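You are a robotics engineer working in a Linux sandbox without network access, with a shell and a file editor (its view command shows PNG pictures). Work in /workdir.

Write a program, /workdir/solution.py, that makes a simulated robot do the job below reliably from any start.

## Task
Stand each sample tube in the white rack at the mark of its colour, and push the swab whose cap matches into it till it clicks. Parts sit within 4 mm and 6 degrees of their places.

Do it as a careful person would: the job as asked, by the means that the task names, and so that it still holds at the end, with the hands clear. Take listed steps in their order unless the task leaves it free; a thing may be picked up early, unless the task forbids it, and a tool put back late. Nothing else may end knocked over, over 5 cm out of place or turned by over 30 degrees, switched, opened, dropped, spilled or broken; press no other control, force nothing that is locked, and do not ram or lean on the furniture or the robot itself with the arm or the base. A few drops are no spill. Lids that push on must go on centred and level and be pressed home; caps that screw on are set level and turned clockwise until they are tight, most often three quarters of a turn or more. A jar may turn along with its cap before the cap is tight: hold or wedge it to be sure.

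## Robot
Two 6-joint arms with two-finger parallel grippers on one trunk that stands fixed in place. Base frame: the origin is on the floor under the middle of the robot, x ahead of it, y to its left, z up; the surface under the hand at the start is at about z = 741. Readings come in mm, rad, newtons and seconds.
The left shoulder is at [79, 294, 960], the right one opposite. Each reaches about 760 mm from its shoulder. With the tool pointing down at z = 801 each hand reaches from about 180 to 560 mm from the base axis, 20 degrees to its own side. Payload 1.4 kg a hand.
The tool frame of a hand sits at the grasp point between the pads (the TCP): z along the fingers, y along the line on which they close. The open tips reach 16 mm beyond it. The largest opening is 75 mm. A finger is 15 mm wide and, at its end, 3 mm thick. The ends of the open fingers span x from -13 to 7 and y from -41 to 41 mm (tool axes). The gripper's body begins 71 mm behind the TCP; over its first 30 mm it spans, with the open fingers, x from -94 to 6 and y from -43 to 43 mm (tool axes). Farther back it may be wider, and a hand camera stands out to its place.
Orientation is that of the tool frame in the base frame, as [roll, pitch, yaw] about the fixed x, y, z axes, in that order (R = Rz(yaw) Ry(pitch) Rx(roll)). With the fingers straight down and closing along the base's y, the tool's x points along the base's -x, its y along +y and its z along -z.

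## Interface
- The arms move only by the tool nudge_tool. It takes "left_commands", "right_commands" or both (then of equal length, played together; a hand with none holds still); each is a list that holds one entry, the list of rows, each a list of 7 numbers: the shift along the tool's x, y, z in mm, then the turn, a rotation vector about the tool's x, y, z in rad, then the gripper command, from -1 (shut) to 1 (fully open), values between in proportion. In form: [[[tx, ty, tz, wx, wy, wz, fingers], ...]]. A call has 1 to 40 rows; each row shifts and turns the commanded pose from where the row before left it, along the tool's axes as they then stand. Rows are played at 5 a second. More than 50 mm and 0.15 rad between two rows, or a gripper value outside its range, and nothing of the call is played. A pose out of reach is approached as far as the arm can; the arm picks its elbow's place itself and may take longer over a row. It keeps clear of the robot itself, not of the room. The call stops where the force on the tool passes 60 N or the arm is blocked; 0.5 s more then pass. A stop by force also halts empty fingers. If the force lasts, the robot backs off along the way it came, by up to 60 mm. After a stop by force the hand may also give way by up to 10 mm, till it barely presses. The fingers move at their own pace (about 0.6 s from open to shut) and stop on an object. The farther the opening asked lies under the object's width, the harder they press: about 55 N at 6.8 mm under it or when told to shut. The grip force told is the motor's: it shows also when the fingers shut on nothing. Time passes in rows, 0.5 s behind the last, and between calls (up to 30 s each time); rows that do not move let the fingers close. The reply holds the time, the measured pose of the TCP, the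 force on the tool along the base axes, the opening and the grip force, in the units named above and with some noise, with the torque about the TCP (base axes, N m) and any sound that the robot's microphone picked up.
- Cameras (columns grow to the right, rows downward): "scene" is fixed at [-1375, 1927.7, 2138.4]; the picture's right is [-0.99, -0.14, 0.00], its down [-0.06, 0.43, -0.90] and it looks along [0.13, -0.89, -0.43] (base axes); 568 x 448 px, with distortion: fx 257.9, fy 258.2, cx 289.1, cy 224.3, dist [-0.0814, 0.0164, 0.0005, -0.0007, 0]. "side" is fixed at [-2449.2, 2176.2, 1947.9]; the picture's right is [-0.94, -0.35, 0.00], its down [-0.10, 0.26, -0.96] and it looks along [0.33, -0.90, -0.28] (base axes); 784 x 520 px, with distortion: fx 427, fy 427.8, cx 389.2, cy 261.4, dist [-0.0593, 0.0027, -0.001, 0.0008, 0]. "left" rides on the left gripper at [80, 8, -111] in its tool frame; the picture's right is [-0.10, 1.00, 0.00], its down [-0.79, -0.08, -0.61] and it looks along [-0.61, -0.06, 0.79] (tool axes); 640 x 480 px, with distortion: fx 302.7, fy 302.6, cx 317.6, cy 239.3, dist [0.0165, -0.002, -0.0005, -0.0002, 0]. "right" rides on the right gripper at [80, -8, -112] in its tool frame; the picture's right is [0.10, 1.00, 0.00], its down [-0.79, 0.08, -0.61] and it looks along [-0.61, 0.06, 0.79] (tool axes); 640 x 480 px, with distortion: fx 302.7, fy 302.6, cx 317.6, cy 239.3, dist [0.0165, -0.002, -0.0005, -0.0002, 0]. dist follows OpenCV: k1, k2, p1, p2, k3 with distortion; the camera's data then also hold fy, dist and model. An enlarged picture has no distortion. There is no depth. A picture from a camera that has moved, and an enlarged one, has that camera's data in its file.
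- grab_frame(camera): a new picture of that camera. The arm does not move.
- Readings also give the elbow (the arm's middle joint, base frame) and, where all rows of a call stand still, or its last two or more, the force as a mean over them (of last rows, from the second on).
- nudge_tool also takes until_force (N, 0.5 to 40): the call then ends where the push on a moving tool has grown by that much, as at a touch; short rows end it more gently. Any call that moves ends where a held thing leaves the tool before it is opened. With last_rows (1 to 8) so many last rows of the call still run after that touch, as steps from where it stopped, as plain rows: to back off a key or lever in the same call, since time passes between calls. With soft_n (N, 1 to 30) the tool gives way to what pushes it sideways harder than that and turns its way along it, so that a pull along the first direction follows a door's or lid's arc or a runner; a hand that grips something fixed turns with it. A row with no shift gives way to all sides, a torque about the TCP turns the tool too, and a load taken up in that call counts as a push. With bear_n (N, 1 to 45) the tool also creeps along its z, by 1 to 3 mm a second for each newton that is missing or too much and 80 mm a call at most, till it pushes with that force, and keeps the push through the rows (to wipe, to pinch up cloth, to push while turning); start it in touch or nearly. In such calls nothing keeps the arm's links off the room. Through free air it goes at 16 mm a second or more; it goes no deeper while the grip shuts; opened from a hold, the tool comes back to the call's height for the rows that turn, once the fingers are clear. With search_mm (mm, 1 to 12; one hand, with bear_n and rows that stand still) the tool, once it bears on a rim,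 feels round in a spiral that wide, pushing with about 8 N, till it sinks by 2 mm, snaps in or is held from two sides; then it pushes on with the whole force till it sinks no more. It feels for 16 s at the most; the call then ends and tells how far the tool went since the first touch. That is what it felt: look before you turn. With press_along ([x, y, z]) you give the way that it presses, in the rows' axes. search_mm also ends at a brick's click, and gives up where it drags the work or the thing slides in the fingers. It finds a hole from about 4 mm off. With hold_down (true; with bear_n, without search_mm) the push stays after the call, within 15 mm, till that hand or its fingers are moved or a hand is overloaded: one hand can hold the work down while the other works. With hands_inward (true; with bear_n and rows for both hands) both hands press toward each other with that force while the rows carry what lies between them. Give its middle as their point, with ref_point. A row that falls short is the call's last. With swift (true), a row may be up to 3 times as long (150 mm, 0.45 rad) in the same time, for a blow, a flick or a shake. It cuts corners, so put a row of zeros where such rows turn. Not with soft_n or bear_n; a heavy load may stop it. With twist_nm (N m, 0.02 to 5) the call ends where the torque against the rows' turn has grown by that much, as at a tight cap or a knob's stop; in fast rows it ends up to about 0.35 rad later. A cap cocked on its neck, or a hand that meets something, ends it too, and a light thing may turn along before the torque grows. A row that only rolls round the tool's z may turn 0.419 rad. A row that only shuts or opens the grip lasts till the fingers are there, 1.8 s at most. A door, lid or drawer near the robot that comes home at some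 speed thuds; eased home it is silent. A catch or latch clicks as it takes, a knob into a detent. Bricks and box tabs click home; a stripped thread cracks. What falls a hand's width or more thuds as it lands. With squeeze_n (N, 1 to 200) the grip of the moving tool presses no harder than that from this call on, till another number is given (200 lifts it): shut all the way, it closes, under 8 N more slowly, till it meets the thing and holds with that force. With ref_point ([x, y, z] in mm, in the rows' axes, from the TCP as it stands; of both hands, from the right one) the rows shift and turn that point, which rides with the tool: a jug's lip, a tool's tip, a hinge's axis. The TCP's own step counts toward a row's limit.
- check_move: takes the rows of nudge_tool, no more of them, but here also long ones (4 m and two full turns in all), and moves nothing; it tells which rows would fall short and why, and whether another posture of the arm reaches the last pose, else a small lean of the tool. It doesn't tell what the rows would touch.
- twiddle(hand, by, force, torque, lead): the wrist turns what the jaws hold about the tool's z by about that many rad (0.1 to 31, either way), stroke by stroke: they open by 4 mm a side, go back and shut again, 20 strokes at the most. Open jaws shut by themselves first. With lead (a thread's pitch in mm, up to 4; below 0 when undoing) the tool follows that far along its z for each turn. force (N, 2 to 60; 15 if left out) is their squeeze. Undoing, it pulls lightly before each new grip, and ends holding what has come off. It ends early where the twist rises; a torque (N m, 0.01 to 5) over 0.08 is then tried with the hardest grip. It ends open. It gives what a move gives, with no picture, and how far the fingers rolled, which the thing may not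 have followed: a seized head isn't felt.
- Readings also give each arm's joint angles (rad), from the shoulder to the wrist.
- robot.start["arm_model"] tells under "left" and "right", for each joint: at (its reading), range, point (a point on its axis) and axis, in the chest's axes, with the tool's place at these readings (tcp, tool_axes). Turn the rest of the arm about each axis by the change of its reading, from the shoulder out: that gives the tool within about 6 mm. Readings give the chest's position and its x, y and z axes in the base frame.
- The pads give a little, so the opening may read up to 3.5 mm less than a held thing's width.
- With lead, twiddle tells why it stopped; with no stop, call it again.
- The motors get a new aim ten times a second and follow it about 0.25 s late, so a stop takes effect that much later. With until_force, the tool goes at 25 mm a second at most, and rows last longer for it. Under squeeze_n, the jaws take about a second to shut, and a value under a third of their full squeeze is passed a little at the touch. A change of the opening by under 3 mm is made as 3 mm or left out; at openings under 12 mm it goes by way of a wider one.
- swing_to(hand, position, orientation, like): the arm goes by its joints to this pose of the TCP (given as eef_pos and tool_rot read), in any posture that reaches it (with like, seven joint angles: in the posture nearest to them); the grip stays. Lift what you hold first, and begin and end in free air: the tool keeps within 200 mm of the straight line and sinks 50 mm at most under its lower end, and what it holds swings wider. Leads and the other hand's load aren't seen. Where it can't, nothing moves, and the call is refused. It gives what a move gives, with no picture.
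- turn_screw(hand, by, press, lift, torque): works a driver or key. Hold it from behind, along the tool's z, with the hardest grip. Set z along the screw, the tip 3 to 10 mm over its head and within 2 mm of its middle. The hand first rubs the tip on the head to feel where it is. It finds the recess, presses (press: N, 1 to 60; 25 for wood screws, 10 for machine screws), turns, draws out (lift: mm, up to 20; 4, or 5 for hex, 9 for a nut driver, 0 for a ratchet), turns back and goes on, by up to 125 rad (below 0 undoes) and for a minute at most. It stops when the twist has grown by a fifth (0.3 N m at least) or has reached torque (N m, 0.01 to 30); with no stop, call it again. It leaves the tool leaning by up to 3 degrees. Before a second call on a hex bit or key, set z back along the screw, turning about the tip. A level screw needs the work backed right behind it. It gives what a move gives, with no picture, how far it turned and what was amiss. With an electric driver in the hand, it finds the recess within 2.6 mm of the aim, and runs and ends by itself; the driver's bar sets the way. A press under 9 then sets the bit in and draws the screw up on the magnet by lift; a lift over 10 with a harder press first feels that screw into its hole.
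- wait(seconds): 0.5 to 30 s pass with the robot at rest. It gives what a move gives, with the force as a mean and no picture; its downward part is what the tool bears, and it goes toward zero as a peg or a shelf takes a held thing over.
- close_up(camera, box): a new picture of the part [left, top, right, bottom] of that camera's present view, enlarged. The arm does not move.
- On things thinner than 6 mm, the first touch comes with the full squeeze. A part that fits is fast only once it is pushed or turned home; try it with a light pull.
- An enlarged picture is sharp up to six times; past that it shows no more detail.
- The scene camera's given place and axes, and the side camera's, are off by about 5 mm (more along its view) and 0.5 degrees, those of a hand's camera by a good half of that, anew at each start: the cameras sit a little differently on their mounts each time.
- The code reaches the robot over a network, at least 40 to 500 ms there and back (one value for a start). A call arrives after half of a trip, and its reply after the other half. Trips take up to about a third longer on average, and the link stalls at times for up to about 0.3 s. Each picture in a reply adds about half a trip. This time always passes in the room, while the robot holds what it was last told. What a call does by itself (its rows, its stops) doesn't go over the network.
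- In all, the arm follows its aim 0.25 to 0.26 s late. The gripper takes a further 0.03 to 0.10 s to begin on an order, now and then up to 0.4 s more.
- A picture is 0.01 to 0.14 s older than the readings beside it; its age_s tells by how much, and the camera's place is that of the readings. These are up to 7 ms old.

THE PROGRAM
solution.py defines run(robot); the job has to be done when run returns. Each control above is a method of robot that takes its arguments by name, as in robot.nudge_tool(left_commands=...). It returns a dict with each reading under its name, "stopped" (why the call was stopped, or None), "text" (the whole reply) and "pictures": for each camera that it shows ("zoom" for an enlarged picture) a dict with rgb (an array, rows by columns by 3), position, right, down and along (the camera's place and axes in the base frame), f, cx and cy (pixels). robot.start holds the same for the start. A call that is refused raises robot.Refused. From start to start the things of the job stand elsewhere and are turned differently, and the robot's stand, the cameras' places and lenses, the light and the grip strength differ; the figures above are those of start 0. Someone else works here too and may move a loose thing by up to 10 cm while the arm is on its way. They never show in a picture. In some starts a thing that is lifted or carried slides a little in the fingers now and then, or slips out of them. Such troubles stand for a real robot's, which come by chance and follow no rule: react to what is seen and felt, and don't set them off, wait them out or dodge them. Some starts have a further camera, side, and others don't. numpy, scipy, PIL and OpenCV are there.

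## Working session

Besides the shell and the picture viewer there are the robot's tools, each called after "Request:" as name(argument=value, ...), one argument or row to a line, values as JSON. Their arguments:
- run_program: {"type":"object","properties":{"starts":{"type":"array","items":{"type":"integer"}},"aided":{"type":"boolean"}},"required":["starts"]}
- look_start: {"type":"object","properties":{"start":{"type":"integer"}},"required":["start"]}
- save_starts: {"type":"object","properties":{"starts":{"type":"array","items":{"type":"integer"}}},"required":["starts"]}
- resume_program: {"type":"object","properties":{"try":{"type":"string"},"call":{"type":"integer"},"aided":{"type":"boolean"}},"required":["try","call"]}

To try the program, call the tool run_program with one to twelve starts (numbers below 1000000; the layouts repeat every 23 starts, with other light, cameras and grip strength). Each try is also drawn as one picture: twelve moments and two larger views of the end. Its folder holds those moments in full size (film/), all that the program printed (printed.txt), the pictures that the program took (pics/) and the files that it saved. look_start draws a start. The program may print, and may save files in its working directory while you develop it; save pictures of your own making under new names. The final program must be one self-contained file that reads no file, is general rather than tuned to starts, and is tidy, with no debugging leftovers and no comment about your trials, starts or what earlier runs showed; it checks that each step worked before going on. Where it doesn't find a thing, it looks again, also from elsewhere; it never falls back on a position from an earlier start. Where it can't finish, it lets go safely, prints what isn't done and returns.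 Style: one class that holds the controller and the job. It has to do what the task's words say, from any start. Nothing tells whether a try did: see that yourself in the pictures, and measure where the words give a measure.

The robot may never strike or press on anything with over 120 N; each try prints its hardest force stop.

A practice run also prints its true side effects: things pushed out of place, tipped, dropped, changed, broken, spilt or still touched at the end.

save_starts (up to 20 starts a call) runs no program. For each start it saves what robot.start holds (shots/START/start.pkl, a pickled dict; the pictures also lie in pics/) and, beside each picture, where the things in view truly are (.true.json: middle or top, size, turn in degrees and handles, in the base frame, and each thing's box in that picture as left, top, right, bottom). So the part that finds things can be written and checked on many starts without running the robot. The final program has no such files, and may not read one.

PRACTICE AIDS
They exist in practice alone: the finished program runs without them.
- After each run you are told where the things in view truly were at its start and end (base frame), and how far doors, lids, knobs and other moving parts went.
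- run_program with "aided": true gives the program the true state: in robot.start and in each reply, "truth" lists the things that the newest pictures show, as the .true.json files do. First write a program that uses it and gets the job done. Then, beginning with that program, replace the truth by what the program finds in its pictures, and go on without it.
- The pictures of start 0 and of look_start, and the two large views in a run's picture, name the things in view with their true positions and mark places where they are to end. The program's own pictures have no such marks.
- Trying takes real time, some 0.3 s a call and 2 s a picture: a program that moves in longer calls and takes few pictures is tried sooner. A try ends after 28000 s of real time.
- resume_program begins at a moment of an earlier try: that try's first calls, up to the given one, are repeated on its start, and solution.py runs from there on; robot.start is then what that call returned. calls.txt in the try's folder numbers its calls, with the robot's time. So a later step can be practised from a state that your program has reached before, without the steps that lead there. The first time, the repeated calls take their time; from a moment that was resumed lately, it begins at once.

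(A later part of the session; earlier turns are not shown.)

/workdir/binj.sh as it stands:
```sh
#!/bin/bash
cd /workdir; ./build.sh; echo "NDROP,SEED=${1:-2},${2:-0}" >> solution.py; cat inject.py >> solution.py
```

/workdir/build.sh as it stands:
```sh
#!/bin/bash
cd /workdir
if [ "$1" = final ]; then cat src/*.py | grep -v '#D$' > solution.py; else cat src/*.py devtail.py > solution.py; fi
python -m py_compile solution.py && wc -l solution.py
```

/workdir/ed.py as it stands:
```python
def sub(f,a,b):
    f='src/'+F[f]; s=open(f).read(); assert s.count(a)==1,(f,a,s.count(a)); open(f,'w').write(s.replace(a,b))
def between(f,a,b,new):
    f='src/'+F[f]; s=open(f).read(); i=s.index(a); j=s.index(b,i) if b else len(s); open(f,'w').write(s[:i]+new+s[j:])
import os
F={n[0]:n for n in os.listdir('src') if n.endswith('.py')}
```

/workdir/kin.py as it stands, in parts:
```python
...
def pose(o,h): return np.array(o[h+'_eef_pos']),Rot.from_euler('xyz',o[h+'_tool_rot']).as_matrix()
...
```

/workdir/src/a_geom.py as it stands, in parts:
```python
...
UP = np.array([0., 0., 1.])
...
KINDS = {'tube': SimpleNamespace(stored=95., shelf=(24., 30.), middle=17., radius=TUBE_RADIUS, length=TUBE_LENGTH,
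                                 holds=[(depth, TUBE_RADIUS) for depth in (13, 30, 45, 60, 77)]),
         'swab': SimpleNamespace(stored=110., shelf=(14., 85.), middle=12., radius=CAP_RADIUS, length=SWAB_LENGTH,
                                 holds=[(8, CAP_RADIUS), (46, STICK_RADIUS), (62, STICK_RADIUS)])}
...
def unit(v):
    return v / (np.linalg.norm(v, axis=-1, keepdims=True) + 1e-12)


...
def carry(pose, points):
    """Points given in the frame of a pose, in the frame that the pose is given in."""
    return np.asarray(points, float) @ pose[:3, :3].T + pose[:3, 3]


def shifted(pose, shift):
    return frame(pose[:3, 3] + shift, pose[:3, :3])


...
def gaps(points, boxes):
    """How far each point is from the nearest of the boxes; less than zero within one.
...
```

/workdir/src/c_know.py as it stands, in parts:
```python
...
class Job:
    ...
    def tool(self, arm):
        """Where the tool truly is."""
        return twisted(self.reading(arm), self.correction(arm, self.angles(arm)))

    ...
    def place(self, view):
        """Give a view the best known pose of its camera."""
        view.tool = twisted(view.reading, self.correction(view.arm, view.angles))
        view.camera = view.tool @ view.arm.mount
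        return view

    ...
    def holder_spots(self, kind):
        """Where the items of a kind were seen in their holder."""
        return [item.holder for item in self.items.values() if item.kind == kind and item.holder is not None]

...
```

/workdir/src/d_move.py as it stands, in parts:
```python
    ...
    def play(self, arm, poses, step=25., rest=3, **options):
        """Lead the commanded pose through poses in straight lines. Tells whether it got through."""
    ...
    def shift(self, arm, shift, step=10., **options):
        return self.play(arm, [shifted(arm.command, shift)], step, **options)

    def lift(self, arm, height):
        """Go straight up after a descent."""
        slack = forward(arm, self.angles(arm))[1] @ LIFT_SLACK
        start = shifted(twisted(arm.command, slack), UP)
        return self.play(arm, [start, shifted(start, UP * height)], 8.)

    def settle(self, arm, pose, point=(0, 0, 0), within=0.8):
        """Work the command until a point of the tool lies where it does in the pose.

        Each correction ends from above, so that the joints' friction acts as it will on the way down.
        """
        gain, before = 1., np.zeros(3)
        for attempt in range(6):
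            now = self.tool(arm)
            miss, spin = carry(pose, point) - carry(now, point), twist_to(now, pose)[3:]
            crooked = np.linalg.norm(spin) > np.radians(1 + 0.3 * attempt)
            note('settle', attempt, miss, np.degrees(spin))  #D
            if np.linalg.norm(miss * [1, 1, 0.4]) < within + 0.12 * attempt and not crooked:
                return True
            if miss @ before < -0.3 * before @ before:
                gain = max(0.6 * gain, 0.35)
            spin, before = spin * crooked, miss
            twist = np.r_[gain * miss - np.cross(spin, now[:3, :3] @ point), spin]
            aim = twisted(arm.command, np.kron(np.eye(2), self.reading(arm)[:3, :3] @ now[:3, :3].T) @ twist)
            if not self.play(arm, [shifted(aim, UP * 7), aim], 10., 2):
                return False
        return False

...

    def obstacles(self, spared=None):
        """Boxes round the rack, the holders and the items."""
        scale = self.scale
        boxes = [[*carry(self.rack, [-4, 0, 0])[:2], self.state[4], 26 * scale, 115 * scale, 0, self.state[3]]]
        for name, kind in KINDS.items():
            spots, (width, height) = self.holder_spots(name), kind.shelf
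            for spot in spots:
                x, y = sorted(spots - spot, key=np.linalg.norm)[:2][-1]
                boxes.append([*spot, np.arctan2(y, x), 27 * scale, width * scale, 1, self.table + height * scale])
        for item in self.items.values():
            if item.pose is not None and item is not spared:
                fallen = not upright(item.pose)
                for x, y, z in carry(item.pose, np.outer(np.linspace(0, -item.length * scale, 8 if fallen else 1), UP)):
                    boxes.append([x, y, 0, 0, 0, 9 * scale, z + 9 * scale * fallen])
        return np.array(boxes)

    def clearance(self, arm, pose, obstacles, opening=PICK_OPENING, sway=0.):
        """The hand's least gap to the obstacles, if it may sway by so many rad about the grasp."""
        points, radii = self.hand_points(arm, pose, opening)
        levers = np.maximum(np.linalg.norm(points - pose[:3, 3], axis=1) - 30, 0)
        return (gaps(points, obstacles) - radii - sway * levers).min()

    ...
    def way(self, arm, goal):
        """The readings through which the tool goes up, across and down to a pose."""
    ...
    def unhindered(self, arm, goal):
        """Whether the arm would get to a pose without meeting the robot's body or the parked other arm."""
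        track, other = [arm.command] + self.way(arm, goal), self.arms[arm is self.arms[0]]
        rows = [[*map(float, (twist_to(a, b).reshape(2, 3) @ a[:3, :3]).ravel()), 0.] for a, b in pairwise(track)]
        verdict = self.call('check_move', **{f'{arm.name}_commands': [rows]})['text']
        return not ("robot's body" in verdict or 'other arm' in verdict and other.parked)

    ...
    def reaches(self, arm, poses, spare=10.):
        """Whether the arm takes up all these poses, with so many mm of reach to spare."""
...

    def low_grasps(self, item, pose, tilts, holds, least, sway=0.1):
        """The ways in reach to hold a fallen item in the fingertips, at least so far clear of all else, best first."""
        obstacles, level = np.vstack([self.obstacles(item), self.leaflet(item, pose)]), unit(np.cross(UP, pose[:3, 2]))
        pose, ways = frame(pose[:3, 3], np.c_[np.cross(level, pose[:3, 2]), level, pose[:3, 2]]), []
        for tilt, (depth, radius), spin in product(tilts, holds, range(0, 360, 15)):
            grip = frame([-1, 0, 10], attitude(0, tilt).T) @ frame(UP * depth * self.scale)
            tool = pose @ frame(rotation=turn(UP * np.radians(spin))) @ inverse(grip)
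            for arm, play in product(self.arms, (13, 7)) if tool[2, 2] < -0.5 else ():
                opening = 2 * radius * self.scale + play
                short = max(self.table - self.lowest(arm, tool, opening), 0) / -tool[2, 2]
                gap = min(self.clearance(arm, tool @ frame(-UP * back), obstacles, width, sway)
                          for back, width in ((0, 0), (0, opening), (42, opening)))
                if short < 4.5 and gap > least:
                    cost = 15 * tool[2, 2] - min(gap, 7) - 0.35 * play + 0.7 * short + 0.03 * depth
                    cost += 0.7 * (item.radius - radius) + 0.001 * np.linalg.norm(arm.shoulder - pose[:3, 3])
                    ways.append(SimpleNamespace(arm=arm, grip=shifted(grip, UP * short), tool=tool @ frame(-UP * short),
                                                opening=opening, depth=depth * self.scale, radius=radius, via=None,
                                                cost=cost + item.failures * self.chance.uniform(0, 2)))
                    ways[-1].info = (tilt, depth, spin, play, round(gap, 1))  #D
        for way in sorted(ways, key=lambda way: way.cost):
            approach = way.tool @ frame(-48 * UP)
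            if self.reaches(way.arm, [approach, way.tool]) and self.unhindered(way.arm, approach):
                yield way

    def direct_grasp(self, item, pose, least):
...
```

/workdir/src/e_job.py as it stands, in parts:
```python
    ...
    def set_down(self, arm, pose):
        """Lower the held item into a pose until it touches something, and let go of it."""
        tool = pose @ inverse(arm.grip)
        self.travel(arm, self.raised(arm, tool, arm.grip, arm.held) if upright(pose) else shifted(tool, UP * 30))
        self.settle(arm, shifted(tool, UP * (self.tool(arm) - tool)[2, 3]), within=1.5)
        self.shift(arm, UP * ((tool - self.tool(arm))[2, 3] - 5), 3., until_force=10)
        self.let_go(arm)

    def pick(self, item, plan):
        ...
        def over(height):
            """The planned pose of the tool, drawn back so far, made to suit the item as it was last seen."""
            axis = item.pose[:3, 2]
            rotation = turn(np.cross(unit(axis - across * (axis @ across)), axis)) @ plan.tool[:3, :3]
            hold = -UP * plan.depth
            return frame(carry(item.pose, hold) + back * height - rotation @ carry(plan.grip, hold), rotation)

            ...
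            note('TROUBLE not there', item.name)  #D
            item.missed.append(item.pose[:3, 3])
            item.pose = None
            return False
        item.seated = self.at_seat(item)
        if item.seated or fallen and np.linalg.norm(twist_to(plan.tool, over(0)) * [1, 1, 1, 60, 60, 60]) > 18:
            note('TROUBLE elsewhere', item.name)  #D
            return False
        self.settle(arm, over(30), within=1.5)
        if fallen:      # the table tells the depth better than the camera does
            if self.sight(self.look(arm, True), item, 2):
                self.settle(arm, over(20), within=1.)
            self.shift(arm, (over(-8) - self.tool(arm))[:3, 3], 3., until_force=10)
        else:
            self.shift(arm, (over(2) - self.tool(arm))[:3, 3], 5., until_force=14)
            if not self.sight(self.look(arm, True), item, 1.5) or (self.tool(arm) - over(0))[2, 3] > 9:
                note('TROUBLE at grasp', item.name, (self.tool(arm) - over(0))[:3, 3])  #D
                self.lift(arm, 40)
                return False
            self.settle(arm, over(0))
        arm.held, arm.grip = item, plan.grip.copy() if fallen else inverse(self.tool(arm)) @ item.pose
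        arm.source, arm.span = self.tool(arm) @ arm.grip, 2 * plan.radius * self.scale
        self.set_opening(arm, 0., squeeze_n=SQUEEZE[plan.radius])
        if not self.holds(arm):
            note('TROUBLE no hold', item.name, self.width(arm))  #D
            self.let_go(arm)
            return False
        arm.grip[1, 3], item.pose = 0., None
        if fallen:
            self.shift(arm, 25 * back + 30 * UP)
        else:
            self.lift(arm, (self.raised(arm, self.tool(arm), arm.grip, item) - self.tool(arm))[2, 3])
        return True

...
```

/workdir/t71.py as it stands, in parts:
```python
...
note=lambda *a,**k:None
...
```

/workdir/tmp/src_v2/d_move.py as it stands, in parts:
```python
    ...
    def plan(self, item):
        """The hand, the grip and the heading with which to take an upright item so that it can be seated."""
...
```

```bash
cd /workdir && cat > /tmp/p1.py <<'EOF'
from ed import *
sub('d','''    def settle(self, arm, pose, point=(0, 0, 0), within=0.8):''','''    def strained(self, arm, force=25.):
        return np.linalg.norm(self.reply[f'{arm.name}_ft_force']) > force

    def feel(self, arm, pose, beyond):
        """Go to a pose's place and beyond it until the hand touches something. Friction alone may stop it early."""
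        for _ in range(3):
            through = self.shift(arm, (pose - self.tool(arm))[:3, 3] + beyond, 3., until_force=10)
            note('feel', through, (pose - self.tool(arm))[:3, 3] @ unit(beyond), self.reply[f'{arm.name}_ft_force'])  #D
            if through or (pose - self.tool(arm))[:3, 3] @ unit(beyond) < 3 or self.strained(arm, 9):
                return

    def settle(self, arm, pose, point=(0, 0, 0), within=0.8):''')
sub('d','''            if not self.play(arm, [shifted(aim, UP * 7), aim], 10., 2):
''','''            if not self.play(arm, [shifted(aim, UP * 7), aim], 10., 2) or self.strained(arm):
''')
between('d','    def obstacles(self, spared=None):','        for item in self.items.values():\n            if item.pose is not None and item is not spared','''    def holder_boxes(self, kind):
        """A box round each place of a holder, turned towards the next place."""
        spots, (width, height), boxes = self.holder_spots(kind), np.multiply(KINDS[kind].shelf, self.scale), []
        for spot in spots:
            x, y = sorted(spots - spot, key=np.linalg.norm)[:2][-1]
            boxes.append([*spot, np.arctan2(y, x), 27 * self.scale, width, 1, self.table + height])
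        return boxes

    def obstacles(self, spared=None):
        """Boxes round the rack, the holders and the items."""
        scale = self.scale
        boxes = [[*carry(self.rack, [-4, 0, 0])[:2], self.state[4], 26 * scale, 115 * scale, 0, self.state[3]]]
        boxes += self.holder_boxes('tube') + self.holder_boxes('swab')
''')
sub('d','''    def low_grasps(self, item, pose, tilts, holds, least, sway=0.1):''','''    def draws(self, item, pose):
        """The shifts along its own axis that get a fallen item out from under the bar of the swabs' holder."""
        bar = np.array(self.holder_boxes('swab'))
        points = carry(pose, np.outer(np.linspace(0, -item.length * self.scale, 12), UP))
        for distance, sign in product(range(0, 141, 10), (1, -1)):
            draw = np.maximum(sign * distance * pose[:3, 2], [-np.inf, -np.inf, 0])
            if not len(bar) or gaps(points + draw, bar).min() > 10:
                yield draw

    def low_grasps(self, item, pose, tilts, holds, least, sway=0.1):''')
sub('d','''            if self.reaches(way.arm, [approach, way.tool]) and self.unhindered(way.arm, approach):
                yield way
''','''            for way.draw in self.draws(item, pose) if self.reaches(way.arm, [approach, way.tool]) else ():
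                drawn = [shifted(way.tool, share * way.draw) for share in (0.3, 0.6, 1)]
                if min(self.clearance(way.arm, tool, obstacles, 0, sway) for tool in drawn) > min(least, 0):
                    if self.unhindered(way.arm, approach):
                        yield way
                    break
''')
sub('e','''        self.shift(arm, UP * ((tool - self.tool(arm))[2, 3] - 5), 3., until_force=10)
''','''        self.feel(arm, shifted(self.tool(arm), UP * (tool - self.tool(arm))[2, 3]), -5 * UP)
''')
sub('e','''        self.settle(arm, over(30), within=1.5)
        if fallen:''','''        if not self.settle(arm, over(30), within=1.5) and self.strained(arm):
            note('TROUBLE strained', item.name)  #D
            self.lift(arm, 40)
            return False
        if fallen:''')
sub('e','''            self.shift(arm, (over(-8) - self.tool(arm))[:3, 3], 3., until_force=10)
''','''            self.feel(arm, over(0), -8 * back)
''')
sub('e','''            self.shift(arm, 25 * back + 30 * UP)
''','''            note('draw', plan.draw)  #D
            shifts = np.cumsum([7 * (back + UP), plan.draw, 20 * (back + UP)], axis=0)
            self.play(arm, [shifted(arm.command, shift) for shift in shifts], 10.)
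''')
EOF
python /tmp/p1.py 2>&1 || (cp /tmp/p1.py p1.py && python p1.py); cat inject.py; cat t71.py | head -60
```

```text
# ---- injected drops
_N0=Job.nudge; _INJ={}
def _nudge(self, arm, rows, **options):
    if not _INJ:
        rng=np.random.default_rng(int(abs(self.robot.start['left_eef_pos'][0]*10+self.robot.start['pictures']['left']['f']*100))+SEED)
        keys=list(self.items); chosen=list(rng.permutation(5)[:NDROP])+list(5+rng.permutation(5)[:NDROP])
        for i,k in enumerate(keys): _INJ[k]=rng.uniform(0.1,1) if i in chosen else None
    item=arm.held; key=item and (item.kind,item.colour)
    if item and _INJ[key] is not None and arm.opening==0 and self.holds(arm):
        if not hasattr(item,'left'): item.left=_INJ[key]*(170+np.linalg.norm((self.seat(item)-arm.source[:3,3])[:2]))
        for i,row in enumerate(rows):
            item.left-=np.linalg.norm(row[:3])
            if item.left<0:
                _INJ[key]=None; g=(self.width(arm)+5)/37.5-1
                cmd=[[*map(float,r),-1. if j<i else g] for j,r in enumerate(rows)]
                self.reply=self.call('nudge_tool',**{f'{arm.name}_commands':[cmd]},**options); ok=not self.reply['stopped'] and 'stopped in row' not in self.reply['text']
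                item.last=self.reading(arm)[:2,3]
                self.reply=self.call('nudge_tool',**{f'{arm.name}_commands':[[[0.]*6+[-1.]]*4]})
                note('DROP',item.name,self.reading(arm)[:3,3],i,len(rows))
                return ok
    return _N0(self,arm,rows,**options)
Job.nudge=_nudge
Job.press_home=lambda self,swab: True
exec(open('lay.py').read())
note=lambda *a,**k:None
rng=np.random.default_rng(int(sys.argv[1]))
for n in range(int(sys.argv[1]),23,2):
    res=[]; t=time.time()
    for kind in KINDS:
        job=layout(n,kind=='swab'); it=job.items[kind,'yellow']; it.pose=None
        places=list(islice(job.handy_places(it),6)); job.handy_places=lambda item:places; res.append(f'| {kind} {len(places)}:')
        for k in range(6):
            while True:
                it.pose=job.rack@frame([rng.uniform(-130,70),rng.uniform(-250,150)*(1 if kind=='swab' else -1),(it.radius-40)*job.scale],lying(rng.uniform(0,6.3),0.05*(kind=='swab')))
                if gaps(carry(it.pose,np.outer(np.linspace(0,-it.length,9),UP)),job.obstacles(it)).min()>9: break
            p=job.plan_fallen(it)
            if p is None:
                g=next(job.low_grasps(it,it.pose,(*range(-135, -44, 15), *range(45, 136, 15)),it.holds,-3,.05),None)
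                res.append(('NOPLACE' if g else 'NOGRASP')+str((inverse(job.rack)@it.pose)[:2,2:].T.round(1).tolist()).replace(' ',''))
            else: res.append('D' if p.via is None else 'V')
    print(n,round(time.time()-t),*res,flush=True)
```

```bash
cd /workdir && ./build.sh && (timeout 500 python t71.py 0 > tmp/o0.txt 2>&1 & timeout 500 python t71.py 1 > tmp/o1.txt 2>&1; wait; cat tmp/o0.txt tmp/o1.txt | cut -c1-200)
```

```text
1398 solution.py
0 26 | tube 6: V V V V D V | swab 6: V D V V V V
2 28 | tube 6: V V V V V D | swab 6: V V V V V V
4 30 | tube 6: V V V V V V | swab 6: V V V V D NOGRASP[[-0.5,0.9],[37.0,-97.3]]
6 30 | tube 6: V V V V V V | swab 6: V V V V D V
8 34 | tube 6: V V NOPLACE[[0.4,0.9],[52.6,-79.1]] V D V | swab 6: NOGRASP[[-0.6,0.8],[47.7,2.6]] V V V V V
10 34 | tube 6: V V V D V V | swab 5: V V V V V V
12 20 | tube 6: D V D V D V | swab 6: V V V D D V
14 46 | tube 5: V V V D NOPLACE[[0.4,-0.9],[-123.1,-144.8]] V | swab 4: V NOGRASP[[-0.8,-0.6],[-11.5,-167.2]] NOGRASP[[-0.9,0.4],[58.1,-109.3]] V V NOGRASP[[1.0,0.2],[49.1,-159.5]]
16 29 | tube 6: V V V D V NOGRASP[[0.0,1.0],[36.8,-55.7]] | swab 6: V D V NOGRASP[[-0.9,0.4],[51.8,-131.5]] V D
18 42 | tube 5: V V V V V D | swab 3: D V V V D NOPLACE[[-0.8,0.6],[38.4,-82.8]]
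20 35 | tube 6: V V V V NOPLACE[[-0.0,-1.0],[43.3,42.4]] V | swab 6: V V V V V V
22 29 | tube 6: V D V V V V | swab 6: V V V V V V
1 29 | tube 6: V V V D V V | swab 6: V D V V V NOGRASP[[-0.8,-0.5],[48.9,-80.9]]
3 44 | tube 6: V NOGRASP[[-0.5,-0.9],[35.4,-104.2]] V NOPLACE[[-0.8,0.6],[8.3,178.6]] D V | swab 4: V NOGRASP[[-0.0,1.0],[69.2,-152.7]] V NOGRASP[[-0.3,1.0],[63.0,-89.3]] V V
5 32 | tube 6: V V V V V V | swab 6: V V D V NOGRASP[[1.0,-0.2],[-125.2,-223.8]] V
7 28 | tube 6: V V V V V V | swab 6: V V V V V V
9 35 | tube 6: V V V V V V | swab 6: V V V V V V
11 27 | tube 6: V V V V V V | swab 6: V D V V V V
13 28 | tube 6: V V V V V V | swab 6: V D D V V V
15 25 | tube 6: V V V V V V | swab 6: D V V D V V
17 35 | tube 6: V V V V V V | swab 6: V V V V V V
19 27 | tube 6: V V V V V V | swab 6: V V NOGRASP[[0.9,-0.4],[-29.4,-219.1]] D D D
21 43 | tube 6: D V V NOGRASP[[-0.7,0.7],[40.9,-94.8]] V NOGRASP[[-0.3,0.9],[55.4,-93.9]] | swab 6: V V V NOGRASP[[-0.4,0.9],[61.2,-172.0]] NOPLACE[[0.2,1.0],[26.3,-202.4]] V
```

```bash
cd /workdir && ./binj.sh 3 0
```

```text
1398 solution.py
```

Request:
run_program(
  starts=[45,58,59,60,61,62],
)

```text
start 45: the program ran to its end; ended at 1298 s after 846 calls; force stops 0; side effects: sample swab purple on the floor; picture: runs/033_start45/film.png
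truly, at the start (base frame, mm): red banded tube middle [475.0, 265.0, 787.0], turned -102.0 degrees; yellow banded tube middle [344.0, 293.0, 787.0], turned -102.0 degrees; green banded tube middle [519.0, 256.0, 787.0], turned -102.0 degrees; blue banded tube middle [388.0, 284.0, 787.0], turned -102.0 degrees; purple banded tube middle [431.0, 275.0, 787.0], turned -102.0 degrees; red capped swab middle [400.0, -195.0, 796.0], turned -88.0 degrees; yellow capped swab middle [533.0, -190.0, 796.0], turned -88.0 degrees; green capped swab middle [444.0, -193.0, 796.0], turned -88.0 degrees; blue capped swab middle [355.0, -197.0, 796.0], turned -88.0 degrees; purple capped swab middle [489.0, -192.0, 796.0], turned -88.0 degrees; grey tube block middle [431.0, 275.0, 750.0], turned -102.0 degrees; teal swab middle [514.0, 450.0, 749.0], turned -5.0 degrees; swab stand middle [444.0, -193.0, 779.0], turned -88.0 degrees; teal swab middle [516.0, 475.0, 749.0], turned -5.0 degrees; label card middle [381.0, 553.0, 764.0], turned -95.0 degrees; label block middle [395.0, 551.0, 749.0], turned -95.0 degrees
truly, at the end (base frame, mm): red banded tube middle [458.0, 149.0, 788.0], turned -109.0 degrees; yellow banded tube middle [453.0, 102.0, 788.0], turned -110.0 degrees; green banded tube middle [449.0, 54.0, 788.0], turned -92.0 degrees; blue banded tube middle [445.0, 7.0, 788.0], turned 25.0 degrees; purple banded tube middle [441.0, -41.0, 788.0], turned -140.0 degrees; red capped swab middle [457.0, 149.0, 809.0], turned -64.0 degrees; yellow capped swab middle [453.0, 102.0, 809.0], turned -56.0 degrees; green capped swab middle [448.0, 54.0, 809.0], turned -68.0 degrees; blue capped swab middle [445.0, 7.0, 809.0], turned -135.0 degrees; purple capped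 swab middle [16.0, -323.0, 5.0], turned 176.0 degrees; grey tube block middle [433.0, 274.0, 750.0], turned -102.0 degrees; label card middle [381.0, 553.0, 764.0], turned -95.0 degrees; swab stand middle [444.0, -193.0, 779.0], turned -88.0 degrees; label block middle [395.0, 551.0, 749.0], turned -95.0 degrees; teal swab middle [514.0, 450.0, 749.0], turned -5.0 degrees; teal swab middle [516.0, 475.0, 749.0], turned -5.0 degrees
Not done: the purple swab is not in its place.
done: 9 troubles 10 lost 6

start 58: the program ran to its end; ended at 1277 s after 987 calls; force stops 0; side effects: tube blue on the floor; picture: runs/033_start58/film.png
truly, at the start (base frame, mm): red banded tube middle [471.0, 179.0, 786.0], turned -88.0 degrees; yellow banded tube middle [342.0, 173.0, 786.0], turned -88.0 degrees; green banded tube middle [513.0, 180.0, 786.0], turned -88.0 degrees; blue banded tube middle [385.0, 175.0, 786.0], turned -88.0 degrees; purple banded tube middle [428.0, 177.0, 786.0], turned -88.0 degrees; red capped swab middle [455.0, -238.0, 794.0], turned -67.0 degrees; yellow capped swab middle [574.0, -187.0, 794.0], turned -67.0 degrees; green capped swab middle [495.0, -221.0, 794.0], turned -67.0 degrees; blue capped swab middle [416.0, -255.0, 794.0], turned -67.0 degrees; purple capped swab middle [534.0, -204.0, 794.0], turned -67.0 degrees; label card middle [393.0, 451.0, 765.0], turned -94.0 degrees; label block middle [408.0, 450.0, 750.0], turned -94.0 degrees; swab stand middle [495.0, -221.0, 778.0], turned -67.0 degrees; teal swab middle [535.0, 449.0, 749.0], turned -4.0 degrees; teal swab middle [537.0, 472.0, 749.0], turned -4.0 degrees; teal swab middle [533.0, 426.0, 749.0], turned -4.0 degrees
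truly, at the end (base frame, mm): red banded tube middle [478.0, 46.0, 787.0], turned 114.0 degrees; yellow banded tube middle [474.0, 0.0, 787.0], turned -54.0 degrees; green banded tube middle [471.0, -46.0, 787.0], turned -89.0 degrees; blue banded tube middle [-730.0, -9.0, 3.0], turned -35.0 degrees; purple banded tube middle [465.0, -138.0, 787.0], turned -106.0 degrees; red capped swab middle [478.0, 46.0, 807.0], turned -22.0 degrees; yellow capped swab middle [474.0, 0.0, 807.0], turned -77.0 degrees; green capped swab middle [470.0, -46.0, 807.0], turned -60.0 degrees; blue capped swab middle [416.0, -255.0, 794.0], turned -67.0 degrees; purple capped swab middle [465.0, -138.0, 807.0], turned -58.0 degrees; label card middle [393.0, 451.0, 765.0], turned -94.0 degrees; label block middle [408.0, 450.0, 750.0], turned -94.0 degrees; swab stand middle [495.0, -221.0, 778.0], turned -67.0 degrees; grey tube block middle [432.0, 175.0, 750.0], turned -87.0 degrees; teal swab middle [529.0, 356.0, 749.0], turned -4.0 degrees; teal swab middle [530.0, 380.0, 749.0], turned -4.0 degrees
Not done: the blue tube is not in its place.
Not done: the blue swab is not in its place.
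done: 8 troubles 9 lost 6

start 59: the program ran to its end; ended at 1207 s after 840 calls; force stops 0; side effects: none; picture: runs/033_start59/film.png
truly, at the start (base frame, mm): red banded tube middle [489.0, 377.0, 778.0], turned -69.0 degrees; yellow banded tube middle [378.0, 333.0, 778.0], turned -69.0 degrees; green banded tube middle [526.0, 391.0, 778.0], turned -69.0 degrees; blue banded tube middle [415.0, 348.0, 778.0], turned -69.0 degrees; purple banded tube middle [452.0, 362.0, 778.0], turned -69.0 degrees; red capped swab middle [549.0, -57.0, 786.0], turned -53.0 degrees; yellow capped swab middle [644.0, 14.0, 786.0], turned -53.0 degrees; green capped swab middle [580.0, -33.0, 786.0], turned -53.0 degrees; blue capped swab middle [517.0, -81.0, 786.0], turned -53.0 degrees; purple capped swab middle [612.0, -9.0, 786.0], turned -53.0 degrees; label card middle [361.0, 620.0, 761.0], turned -86.0 degrees; label block middle [376.0, 621.0, 746.0], turned -86.0 degrees; teal swab middle [504.0, 615.0, 747.0], turned 4.0 degrees; teal swab middle [502.0, 639.0, 747.0], turned 4.0 degrees; oil stained swab middle [505.0, 591.0, 747.0], turned 4.0 degrees; teal swab middle [500.0, 663.0, 747.0], turned 4.0 degrees
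truly, at the end (base frame, mm): red banded tube middle [502.0, 224.0, 779.0], turned -81.0 degrees; yellow banded tube middle [525.0, 175.0, 777.0], turned -132.0 degrees; green banded tube middle [509.0, 139.0, 779.0], turned -81.0 degrees; blue banded tube middle [512.0, 97.0, 779.0], turned -71.0 degrees; purple banded tube middle [576.0, 101.0, 739.0], turned -65.0 degrees; red capped swab middle [502.0, 224.0, 798.0], turned -23.0 degrees; yellow capped swab middle [644.0, 15.0, 786.0], turned -45.0 degrees; green capped swab middle [509.0, 139.0, 798.0], turned -145.0 degrees; blue capped swab middle [512.0, 96.0, 798.0], turned -46.0 degrees; purple capped swab middle [612.0, -9.0, 786.0], turned -53.0 degrees; grey tube block middle [454.0, 363.0, 745.0], turned -69.0 degrees; label card middle [361.0, 620.0, 761.0], turned -86.0 degrees; label block middle [376.0, 621.0, 746.0], turned -86.0 degrees; teal swab middle [509.0, 543.0, 747.0], turned 4.0 degrees; swab rest middle [504.0, 615.0, 739.0], turned -86.0 degrees; teal swab middle [500.0, 663.0, 747.0], turned 4.0 degrees
Not done: the yellow tube is not in its place.
Not done: the purple tube is not in its place.
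Not done: the yellow swab is not in its place.
Not done: the purple swab is not in its place.
done: 6 troubles 16 lost 5

start 60: the program ran to its end; ended at 2481 s after 3501 calls; force stops 0; side effects: none; picture: runs/033_start60/film.png
truly, at the start (base frame, mm): red banded tube middle [324.0, 174.0, 785.0], turned -12.0 degrees; yellow banded tube middle [297.0, 43.0, 785.0], turned -12.0 degrees; green banded tube middle [333.0, 218.0, 785.0], turned -12.0 degrees; blue banded tube middle [306.0, 87.0, 785.0], turned -12.0 degrees; purple banded tube middle [315.0, 131.0, 785.0], turned -12.0 degrees; red capped swab middle [546.0, -157.0, 794.0], turned -36.0 degrees; yellow capped swab middle [625.0, -49.0, 794.0], turned -36.0 degrees; green capped swab middle [573.0, -121.0, 794.0], turned -36.0 degrees; blue capped swab middle [520.0, -193.0, 794.0], turned -36.0 degrees; purple capped swab middle [599.0, -85.0, 794.0], turned -36.0 degrees; grey tube block middle [315.0, 131.0, 748.0], turned -12.0 degrees; swab stand middle [573.0, -121.0, 777.0], turned -36.0 degrees; sample swab leaflet middle [566.0, 239.0, 873.0], turned -37.0 degrees; label block middle [28.0, 301.0, 747.0], turned -41.0 degrees
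truly, at the end (base frame, mm): red banded tube middle [362.0, 171.0, 746.0], turned -4.0 degrees; yellow banded tube middle [425.0, 85.0, 786.0], turned 62.0 degrees; green banded tube middle [461.0, 53.0, 786.0], turned 175.0 degrees; blue banded tube middle [497.0, 21.0, 786.0], turned 20.0 degrees; purple banded tube middle [208.0, 76.0, 741.0], turned -143.0 degrees; red capped swab middle [547.0, -156.0, 794.0], turned -36.0 degrees; yellow capped swab middle [425.0, 84.0, 807.0], turned 35.0 degrees; green capped swab middle [461.0, 52.0, 807.0], turned -6.0 degrees; blue capped swab middle [496.0, 21.0, 807.0], turned -7.0 degrees; purple capped swab middle [599.0, -84.0, 794.0], turned -36.0 degrees; grey tube block middle [315.0, 133.0, 748.0], turned -12.0 degrees; label block middle [28.0, 301.0, 747.0], turned -41.0 degrees; sample swab leaflet middle [566.0, 239.0, 873.0], turned -37.0 degrees; travel case leaflet middle [124.0, 716.0, 873.0], turned -41.0 degrees
Not done: the red tube is not in its place.
Not done: the purple tube is not in its place.
Not done: the red swab is not in its place.
Not done: the purple swab is not in its place.
done: 6 troubles 16 lost 6

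start 61: the program ran to its end; ended at 1132 s after 674 calls; force stops 0; side effects: none; picture: runs/033_start61/film.png
truly, at the start (base frame, mm): red banded tube middle [380.0, 305.0, 790.0], turned -120.0 degrees; yellow banded tube middle [272.0, 367.0, 790.0], turned -120.0 degrees; green banded tube middle [417.0, 285.0, 790.0], turned -120.0 degrees; blue banded tube middle [308.0, 346.0, 790.0], turned -120.0 degrees; purple banded tube middle [344.0, 326.0, 790.0], turned -120.0 degrees; red capped swab middle [367.0, -189.0, 798.0], turned -69.0 degrees; yellow capped swab middle [483.0, -144.0, 798.0], turned -69.0 degrees; green capped swab middle [405.0, -174.0, 798.0], turned -69.0 degrees; blue capped swab middle [328.0, -205.0, 798.0], turned -69.0 degrees; purple capped swab middle [444.0, -159.0, 798.0], turned -69.0 degrees; grey tube block middle [344.0, 326.0, 755.0], turned -120.0 degrees; swab stand middle [405.0, -174.0, 782.0], turned -69.0 degrees; teal swab middle [412.0, 477.0, 755.0], turned 4.0 degrees; teal swab middle [411.0, 501.0, 755.0], turned 4.0 degrees; label card middle [265.0, 554.0, 771.0], turned -86.0 degrees; oil stained swab middle [409.0, 525.0, 755.0], turned 4.0 degrees
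truly, at the end (base frame, mm): red banded tube middle [405.0, 163.0, 791.0], turned -105.0 degrees; yellow banded tube middle [407.0, 118.0, 791.0], turned -21.0 degrees; green banded tube middle [411.0, 73.0, 791.0], turned -122.0 degrees; blue banded tube middle [414.0, 29.0, 791.0], turned -139.0 degrees; purple banded tube middle [417.0, -16.0, 791.0], turned -20.0 degrees; red capped swab middle [405.0, 163.0, 810.0], turned 76.0 degrees; yellow capped swab middle [408.0, 118.0, 810.0], turned -42.0 degrees; green capped swab middle [411.0, 73.0, 810.0], turned -71.0 degrees; blue capped swab middle [414.0, 29.0, 810.0], turned -66.0 degrees; purple capped swab middle [417.0, -16.0, 810.0], turned -71.0 degrees; grey tube block middle [349.0, 327.0, 755.0], turned -120.0 degrees; label card middle [265.0, 554.0, 771.0], turned -86.0 degrees; label block middle [280.0, 555.0, 755.0], turned -86.0 degrees; swab stand middle [408.0, -173.0, 782.0], turned -69.0 degrees; swab rest middle [407.0, 549.0, 747.0], turned -86.0 degrees
done: 10 troubles 7 lost 6

start 62: the program ran to its end; ended at 1320 s after 736 calls; force stops 0; side effects: none; picture: runs/033_start62/film.png
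truly, at the start (base frame, mm): red banded tube middle [508.0, 193.0, 783.0], turned -99.0 degrees; yellow banded tube middle [377.0, 214.0, 783.0], turned -99.0 degrees; green banded tube middle [552.0, 186.0, 783.0], turned -99.0 degrees; blue banded tube middle [421.0, 207.0, 783.0], turned -99.0 degrees; purple banded tube middle [465.0, 200.0, 783.0], turned -99.0 degrees; red capped swab middle [431.0, -212.0, 792.0], turned -77.0 degrees; yellow capped swab middle [561.0, -183.0, 792.0], turned -77.0 degrees; green capped swab middle [474.0, -202.0, 792.0], turned -77.0 degrees; blue capped swab middle [388.0, -222.0, 792.0], turned -77.0 degrees; purple capped swab middle [518.0, -192.0, 792.0], turned -77.0 degrees; label card middle [376.0, 490.0, 761.0], turned -88.0 degrees; label block middle [391.0, 490.0, 745.0], turned -88.0 degrees; teal swab middle [518.0, 480.0, 746.0], turned 2.0 degrees; oil stained swab middle [519.0, 454.0, 746.0], turned 2.0 degrees; teal swab middle [517.0, 506.0, 746.0], turned 2.0 degrees; teal swab middle [520.0, 428.0, 746.0], turned 2.0 degrees
truly, at the end (base frame, mm): red banded tube middle [501.0, 98.0, 784.0], turned -97.0 degrees; yellow banded tube middle [503.0, 51.0, 784.0], turned -119.0 degrees; green banded tube middle [504.0, 4.0, 784.0], turned -89.0 degrees; blue banded tube middle [506.0, -44.0, 784.0], turned -102.0 degrees; purple banded tube middle [507.0, -91.0, 784.0], turned -121.0 degrees; red capped swab middle [501.0, 98.0, 805.0], turned -62.0 degrees; yellow capped swab middle [503.0, 51.0, 805.0], turned 40.0 degrees; green capped swab middle [504.0, 3.0, 805.0], turned 136.0 degrees; blue capped swab middle [506.0, -44.0, 805.0], turned -68.0 degrees; purple capped swab middle [507.0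, -91.0, 805.0], turned -85.0 degrees; label card middle [376.0, 490.0, 761.0], turned -88.0 degrees; label block middle [391.0, 490.0, 745.0], turned -88.0 degrees; swab stand middle [475.0, -202.0, 775.0], turned -77.0 degrees; grey tube block middle [468.0, 198.0, 746.0], turned -99.0 degrees; swab rest middle [518.0, 480.0, 738.0], turned -88.0 degrees
done: 10 troubles 9 lost 6
```

```bash
cd /workdir && python drops.py 033 | cut -c1-700; grep -h ' feel ' runs/033*/notes.txt | cut -c1-100 | head -80
```

```text
033_start45 blue tube | 80:drop[440,4,956] 82:!finish L @21[383,87,748][-0.1,-1.0,-0.0] 100:Dl(63,13,45,13,(12.6)) 112:!nohold @30[390,85,740][-0.1,-1.0,0.0] 152:Vl(-90,13,195,7,(8.5)) 174:Dl(53,13,0,13,(42.0)) 178:!notthere @48[383,99,741][-0.2,-1.0,0.0] 216:Vl(90,30,15,13,(11.2)) 239:Dl(53,13,0,13,(41.0)) 
033_start45 purple tube | 276:drop[434,275,953] 276:!finish L @32[429,276,833][-0.0,0.0,1.0] 284:Dl25 
033_start45 green tube | 350:drop[447,51,954] 352:!finish L @22[456,79,872][0.0,0.0,1.0] 360:Dl25 
033_start45 blue swab | 409:drop[409,6,957] 409:!finish L @46[375,-57,740][0.0,1.0,-0.1] 449:Vr(90,8,345,13,(9.0)) 473:Dr(58,8,330,7,(58.9)) 484:!nohold @38[323,-5,741][-0.1,1.0,-0.0] 498:Dr(63,8,345,13,(63.0)) 523:!finish 
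033_start45 red swab | 573:drop[405,-190,989] 573:!finish L @29[395,-198,846][0.0,-0.0,1.0] 587:Dr43 
033_start45 purple swab | 689:drop[398,-37,965] 689:!finish L 
033_start58 yellow tube | 45:drop[474,1,873] 45:!finish L @27[574,0,731][0.8,-0.0,-0.6] 117:!noplan @17[571,3,735][0.8,0.0,-0.6] 195:!noplan @19[571,2,732][0.8,0.0,-0.6] 275:!noplan 
033_start58 blue tube | 296:drop[472,-91,941] 298:!finish L 
033_start58 red tube | 407:drop[478,51,943] 409:!finish L @34[504,170,777][0.1,0.9,0.5] 448:Vl(-60,45,180,13,(11.3)) 471:Dr(53,13,0,13,(38.3)) 
033_start58 red swab | 555:drop[422,12,943] 555:!finish L @16[406,24,735][0.2,-1.0,-0.1] 593:Vr(-90,8,180,13,(9.9)) 615:Dl(53,8,15,13,(65.9)) 
033_start58 purple swab | 699:drop[535,-205,970] 699:!finish L @19[544,-206,844][-0.0,-0.0,1.0] 707:Dr25 
033_start58 yellow swab | 943:drop[576,-189,970] 943:!finish L @26[584,-188,844][-0.0,-0.0,1.0] 951:Dr31 
033_start59 purple tube | 78:drop[510,51,865] 80:!finish L 
033_start59 green tube | 183:drop[526,393,926] 183:!finish L @22[523,399,819][-0.0,0.0,1.0] 191:Dl25 
033_start59 yellow tube | 305:drop[506,179,925] 307:!finish L @14[697,-23,731][0.6,-0.7,-0.5] 356:!noplan 
033_start59 red swab | 459:drop[549,-61,966] 459:!finish L @23[549,-49,831][-0.0,-0.0,1.0] 473:Dl43 
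033_start59 green swab | 532:drop[381,149,928] 532:!finish L @27[400,179,734][-0.5,0.9,-0.0] 568:Vl(-90,8,180,13,(17.6)) 590:Dl(53,8,0,13,(19.6)) 744:!noplan 791:!noplan 
033_start60 green tube | 45:drop[463,49,952] 46:!finish L @32[425,-21,745][1.0,-0.2,-0.0] 78:Vr(90,13,0,13,(11.1)) 120:Vr(-90,13,180,13,(14.0)) 161:Vr(-90,13,180,13,(16.8)) 201:Vr(-90,13,180,13,(15.4)) 244:Vr(-90,13,180,13,(15.9)) 284:Vr(-90,13,180,13,(15.9)) 324:Vr(-90,13,180,13,(15.6)) 365:Vr(-90,13,180,13,(16.3)) 406:Vr(-90,13,180,13,(16.6)) 446:Vr(-90,13,180,13,(16.9)) 486:Vr(-90,13,180,13,(15.7)) 
033_start60 red tube | 518:drop[391,113,948] 519:!finish L 
033_start60 purple tube | 590:drop[530,-8,953] 592:!finish L @8[318,93,830][0.4,-0.6,0.7] 1019:!noplan @19[300,113,831][-0.5,0.4,0.7] 1032:Dr(31,13,315,13,(7.2)) 1035:!notthere @22[315,90,831][-0.1,-0.4,0.9] 1173:!noplan 
033_start60 blue swab | 1246:drop[522,-191,966] 1246:!finish L @28[519,-190,847][0.0,0.0,1.0] 1255:Dr31 
033_start60 yellow swab | 1301:drop[334,-10,951] 1301:!finish L @24[333,-35,738][-0.6,0.8,-0.0] 1563:!noplan @27[333,-36,740][-0.6,0.8,-0.0] 1888:!noplan @18[333,-36,740][-0.6,0.8,-0.0] 2208:!noplan 
033_start60 purple tube | L 2244:Dr(31,13,300,13,(72.2)) 2247:!notthere @56[174,119,744][-0.6,0.8,0.0] 2845:!noplan @29[176,112,740][-0.6,0.8,-0.0] 3283:!noplan 
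033_start61 yellow tube | 44:drop[412,118,939] 45:!finish L @46[245,195,749][-0.5,-0.9,0.0] 124:Vl(-90,13,180,13,(46.5)) 145:Dl(53,13,0,13,(53.6)) 
033_start61 purple tube | 212:drop[418,-13,939] 214:!finish L @36[345,-31,748][-0.4,-0.9,0.0] 256:Vl(90,13,0,13,(11.3)) 277:Dl(53,13,0,13,(48.6)) 
033_start61 red tube | 319:drop[402,163,938] 320:!finish L @18[387,306,834][-0.0,0.0,1.0] 328:Dl25 
033_start61 blue swab | 400:drop[416,22,938] 404:!finish L @27[422,23,856][-0.0,-0.0,1.0] 416:Dl25 419:!elsewhere 
033_start61 red swab | 446:drop[314,101,942] 446:!finish L @46[309,139,746][-0.3,1.0,-0.0] 482:Vl(-90,8,180,13,(30.3)) 502:Dl(53,8,0,13,(55.9)) 
033_start61 yellow swab | 627:drop[486,-145,969] 627:!finish L @24[494,-144,844][-0.0,-0.0,1.0] 637:Dr31 
033_start62 yellow tube | 45:drop[503,44,953] 46:!finish L @36[257,69,744][-0.6,0.8,0.0] 123:Vl(-90,13,180,13,(111.8)) 143:Dl(53,13,15,13,(20.9)) 
033_start62 purple tube | 218:drop[465,195,953] 218:!finish L @28[458,200,828][-0.0,0.0,1.0] 233:Dl43 
033_start62 red tube | 275:drop[499,89,949] 276:!finish L @17[499,194,830][-0.0,-0.0,1.0] 284:Dl25 
033_start62 blue swab | 369:drop[505,-38,947] 371:!finish L @32[498,-40,855][0.0,-0.0,1.0] 379:Dr25 382:!elsewhere 
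033_start62 green swab | 438:drop[437,-3,955] 438:!finish L @28[397,68,738][-0.4,0.9,-0.0] 482:Vl(-90,8,180,13,(9.4)) 503:Dl(53,8,15,13,(15.4)) 514:!nohold @21[373,63,737][-0.0,-1.0,-0.1] 529:Dl(58,8,15,7,(12.0)) 
033_start62 yellow swab | 622:drop[423,24,956] 622:!finish L @51[379,104,737][-0.5,0.9,-0.0] 663:Vl(-90,8,180,13,(15.2)) 685:Dl(53,8,15,13,(14.7)) 689:!notthere @32[304,11,739][-0.6,-0.8,0.0] 699:Dl(53,8,0,13,(49.8)) 
[109 184s] feel False 17.56342307265507 [-0.1, -3.1, 3.9]
[110 186s] feel False 17.139149040512127 [-1.9, 0.3, 4.7]
[111 187s] feel False 17.64825248348961 [-1.5, 4.4, 3.9]
[162 240s] feel False -0.1497157096190086 [0.7, -0.8, 4.9]
[168 257s] feel False 1.593675528950734 [1.9, -0.1, 1.9]
[224 324s] feel False 1.5592018868233042 [-2.0, 0.9, 0.8]
[233 346s] feel False 0.8233903344512954 [1.6, -1.3, 1.0]
[248 377s] feel False 1.2579297365072053 [-3.6, -0.2, 1.7]
[457 684s] feel False 11.031520942472303 [-1.3, 0.6, 4.1]
[458 685s] feel False 10.964995786660035 [-0.5, 1.0, 5.0]
[459 686s] feel False 10.926168991353256 [1.7, 3.7, 3.8]
[465 704s] feel False 4.168666254369403 [-0.8, 0.5, 3.9]
[466 705s] feel False 4.088157339149098 [2.1, 5.3, 3.6]
[467 707s] feel False 3.91100851956834 [-0.1, 2.1, 3.7]
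[481 736s] feel False 17.3167169093288 [-0.9, -5.9, 2.7]
[482 737s] feel False 17.23728014782384 [-1.8, -5.4, 1.7]
[483 738s] feel False 16.825660204610752 [-2.0, -4.9, 2.2]
[506 785s] feel False 5.599516948289692 [-2.6, -5.3, 0.8]
[507 786s] feel False 5.426444691527603 [-2.7, -3.6, 1.4]
[508 788s] feel False 4.9917776019705515 [-3.1, -5.9, 1.9]
[456 468s] feel True -8.821205425922907 [-2.5, 1.0, 1.2]
[463 488s] feel False 3.9880996255120613 [-1.2, 0.9, 4.7]
[464 490s] feel False 4.072037051342572 [0.2, -0.1, 4.0]
[465 492s] feel False 3.972037051342569 [1.5, -2.6, 4.5]
[480 522s] feel False 0.2016364359109373 [-2.4, -3.1, 1.5]
[601 686s] feel False 0.9004333992845684 [2.3, 3.3, 3.3]
[608 705s] feel False 3.2937615000355667 [-0.8, -0.6, 3.7]
[609 706s] feel True 1.95570057421839 [-3.7, -3.8, 10.7]
[623 734s] feel False 9.891198512714542 [-1.7, 3.6, 1.9]
[624 735s] feel False 9.462719473694944 [-2.6, 4.5, 1.9]
[625 736s] feel False 10.823083719773521 [-1.7, 5.1, 1.1]
[878 1087s] feel False 18.857578420098886 [3.3, -0.1, 1.1]
[879 1088s] feel False 18.790306725968385 [7.2, -0.3, 2.1]
[880 1089s] feel False 18.692139511705104 [6.7, 0.2, 2.3]
[887 1113s] feel False 17.371719281353357 [-1.0, 1.1, 0.6]
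[888 1116s] feel False 1.0558811285168466 [-0.5, -1.6, 4.4]
[908 1152s] feel False 4.354071782182016 [-1.6, -2.4, 1.7]
[909 1154s] feel False 2.781407297528254 [-3.0, -5.0, 1.3]
[576 831s] feel False 1.132211342018904 [3.7, -3.1, 3.5]
[582 852s] feel False 3.0590181014105857 [3.0, -0.9, 3.2]
[583 854s] feel False 3.178538017363099 [2.3, -0.6, 1.9]
[584 855s] feel False 3.0671608967799786 [-0.8, -0.6, 5.3]
[599 885s] feel False 9.12149111352546 [-1.6, 0.8, 1.2]
[600 886s] feel False 7.870081952833975 [-1.5, 1.7, 0.5]
[601 887s] feel False 7.692009992578149 [-0.5, -2.2, 1.5]
[86 140s] feel True -4.582417171014285 [-3.1, -2.8, 8.1]
[92 161s] feel True -2.8786513778084024 [-1.5, -1.6, 5.4]
[128 204s] feel False -2.2792290849871373 [-0.4, 1.2, 3.8]
[133 218s] feel True -2.2870014114002943 [1.6, 2.4, 8.7]
[169 262s] feel True -4.816679162817141 [-3.5, -2.1, 8.8]
[173 274s] feel True -2.3866306064532865 [-3.0, -1.9, 8.0]
[211 321s] feel False -3.1157142278954617 [-1.8, 0.5, 3.8]
[216 334s] feel True -2.284468814224963 [-0.7, -0.2, 4.7]
[252 378s] feel True -4.664546855744136 [-2.0, 0.1, 7.9]
[256 390s] feel True -2.5825583816151103 [-2.3, -0.4, 6.7]
[292 434s] feel True -4.52275903601478 [0.1, -0.9, 7.1]
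[296 446s] feel True -2.2988811498366832 [-3.3, -1.4, 6.5]
[332 490s] feel True -5.781873092795279 [0.4, 1.0, 8.3]
[337 503s] feel True -2.39086900695438 [-2.5, -0.8, 6.4]
[373 547s] feel False -2.283611773250407 [-0.3, 0.3, 3.8]
[378 560s] feel True -2.7028113785148937 [-0.8, -1.4, 7.3]
[414 604s] feel True -4.95000947824872 [0.3, 2.7, 8.8]
[418 615s] feel True -2.3869592243940816 [-0.6, 0.0, 8.0]
[454 659s] feel True -5.273568563731752 [0.1, 1.2, 5.7]
[458 671s] feel True -2.4846451995156973 [-1.0, 0.6, 6.3]
[494 715s] feel True -5.404039905154116 [-2.7, -1.8, 8.4]
[498 726s] feel True -2.1981428611247944 [-0.6, 0.0, 6.1]
[2229 1709s] feel True -3.660027109827262 [-4.1, -6.1, 1.0]
[2236 1728s] feel False 24.294840157264645 [-2.2, -3.6, -0.8]
[2237 1729s] feel False 24.296242928177918 [2.7, 5.4, 4.4]
[2238 1731s] feel False 24.30144231581599 [1.1, 4.9, 4.2]
[3357 2213s] feel False 1.354923517726432 [-2.5, -0.6, 0.4]
[3419 2309s] feel False -0.7172106985617588 [-0.2, 0.5, 4.4]
[3425 2329s] feel False 3.3960796313973587 [0.3, -1.0, 3.9]
[3426 2330s] feel True 1.7132973122423873 [-2.1, 1.9, 10.8]
[3440 2367s] feel False 1.3824070079510373 [-2.3, 2.8, 1.7]
[132 184s] feel False -4.391750477258792 [2.1, 0.7, 3.3]
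[139 203s] feel False 0.05522276333180148 [-1.0, 0.0, 1.2]
[153 235s] feel False 1.4049205069476411 [-1.5, -1.4, 1.8]
[264 409s] feel False -0.5405232901332001 [0.6, -1.6, 4.6]
```

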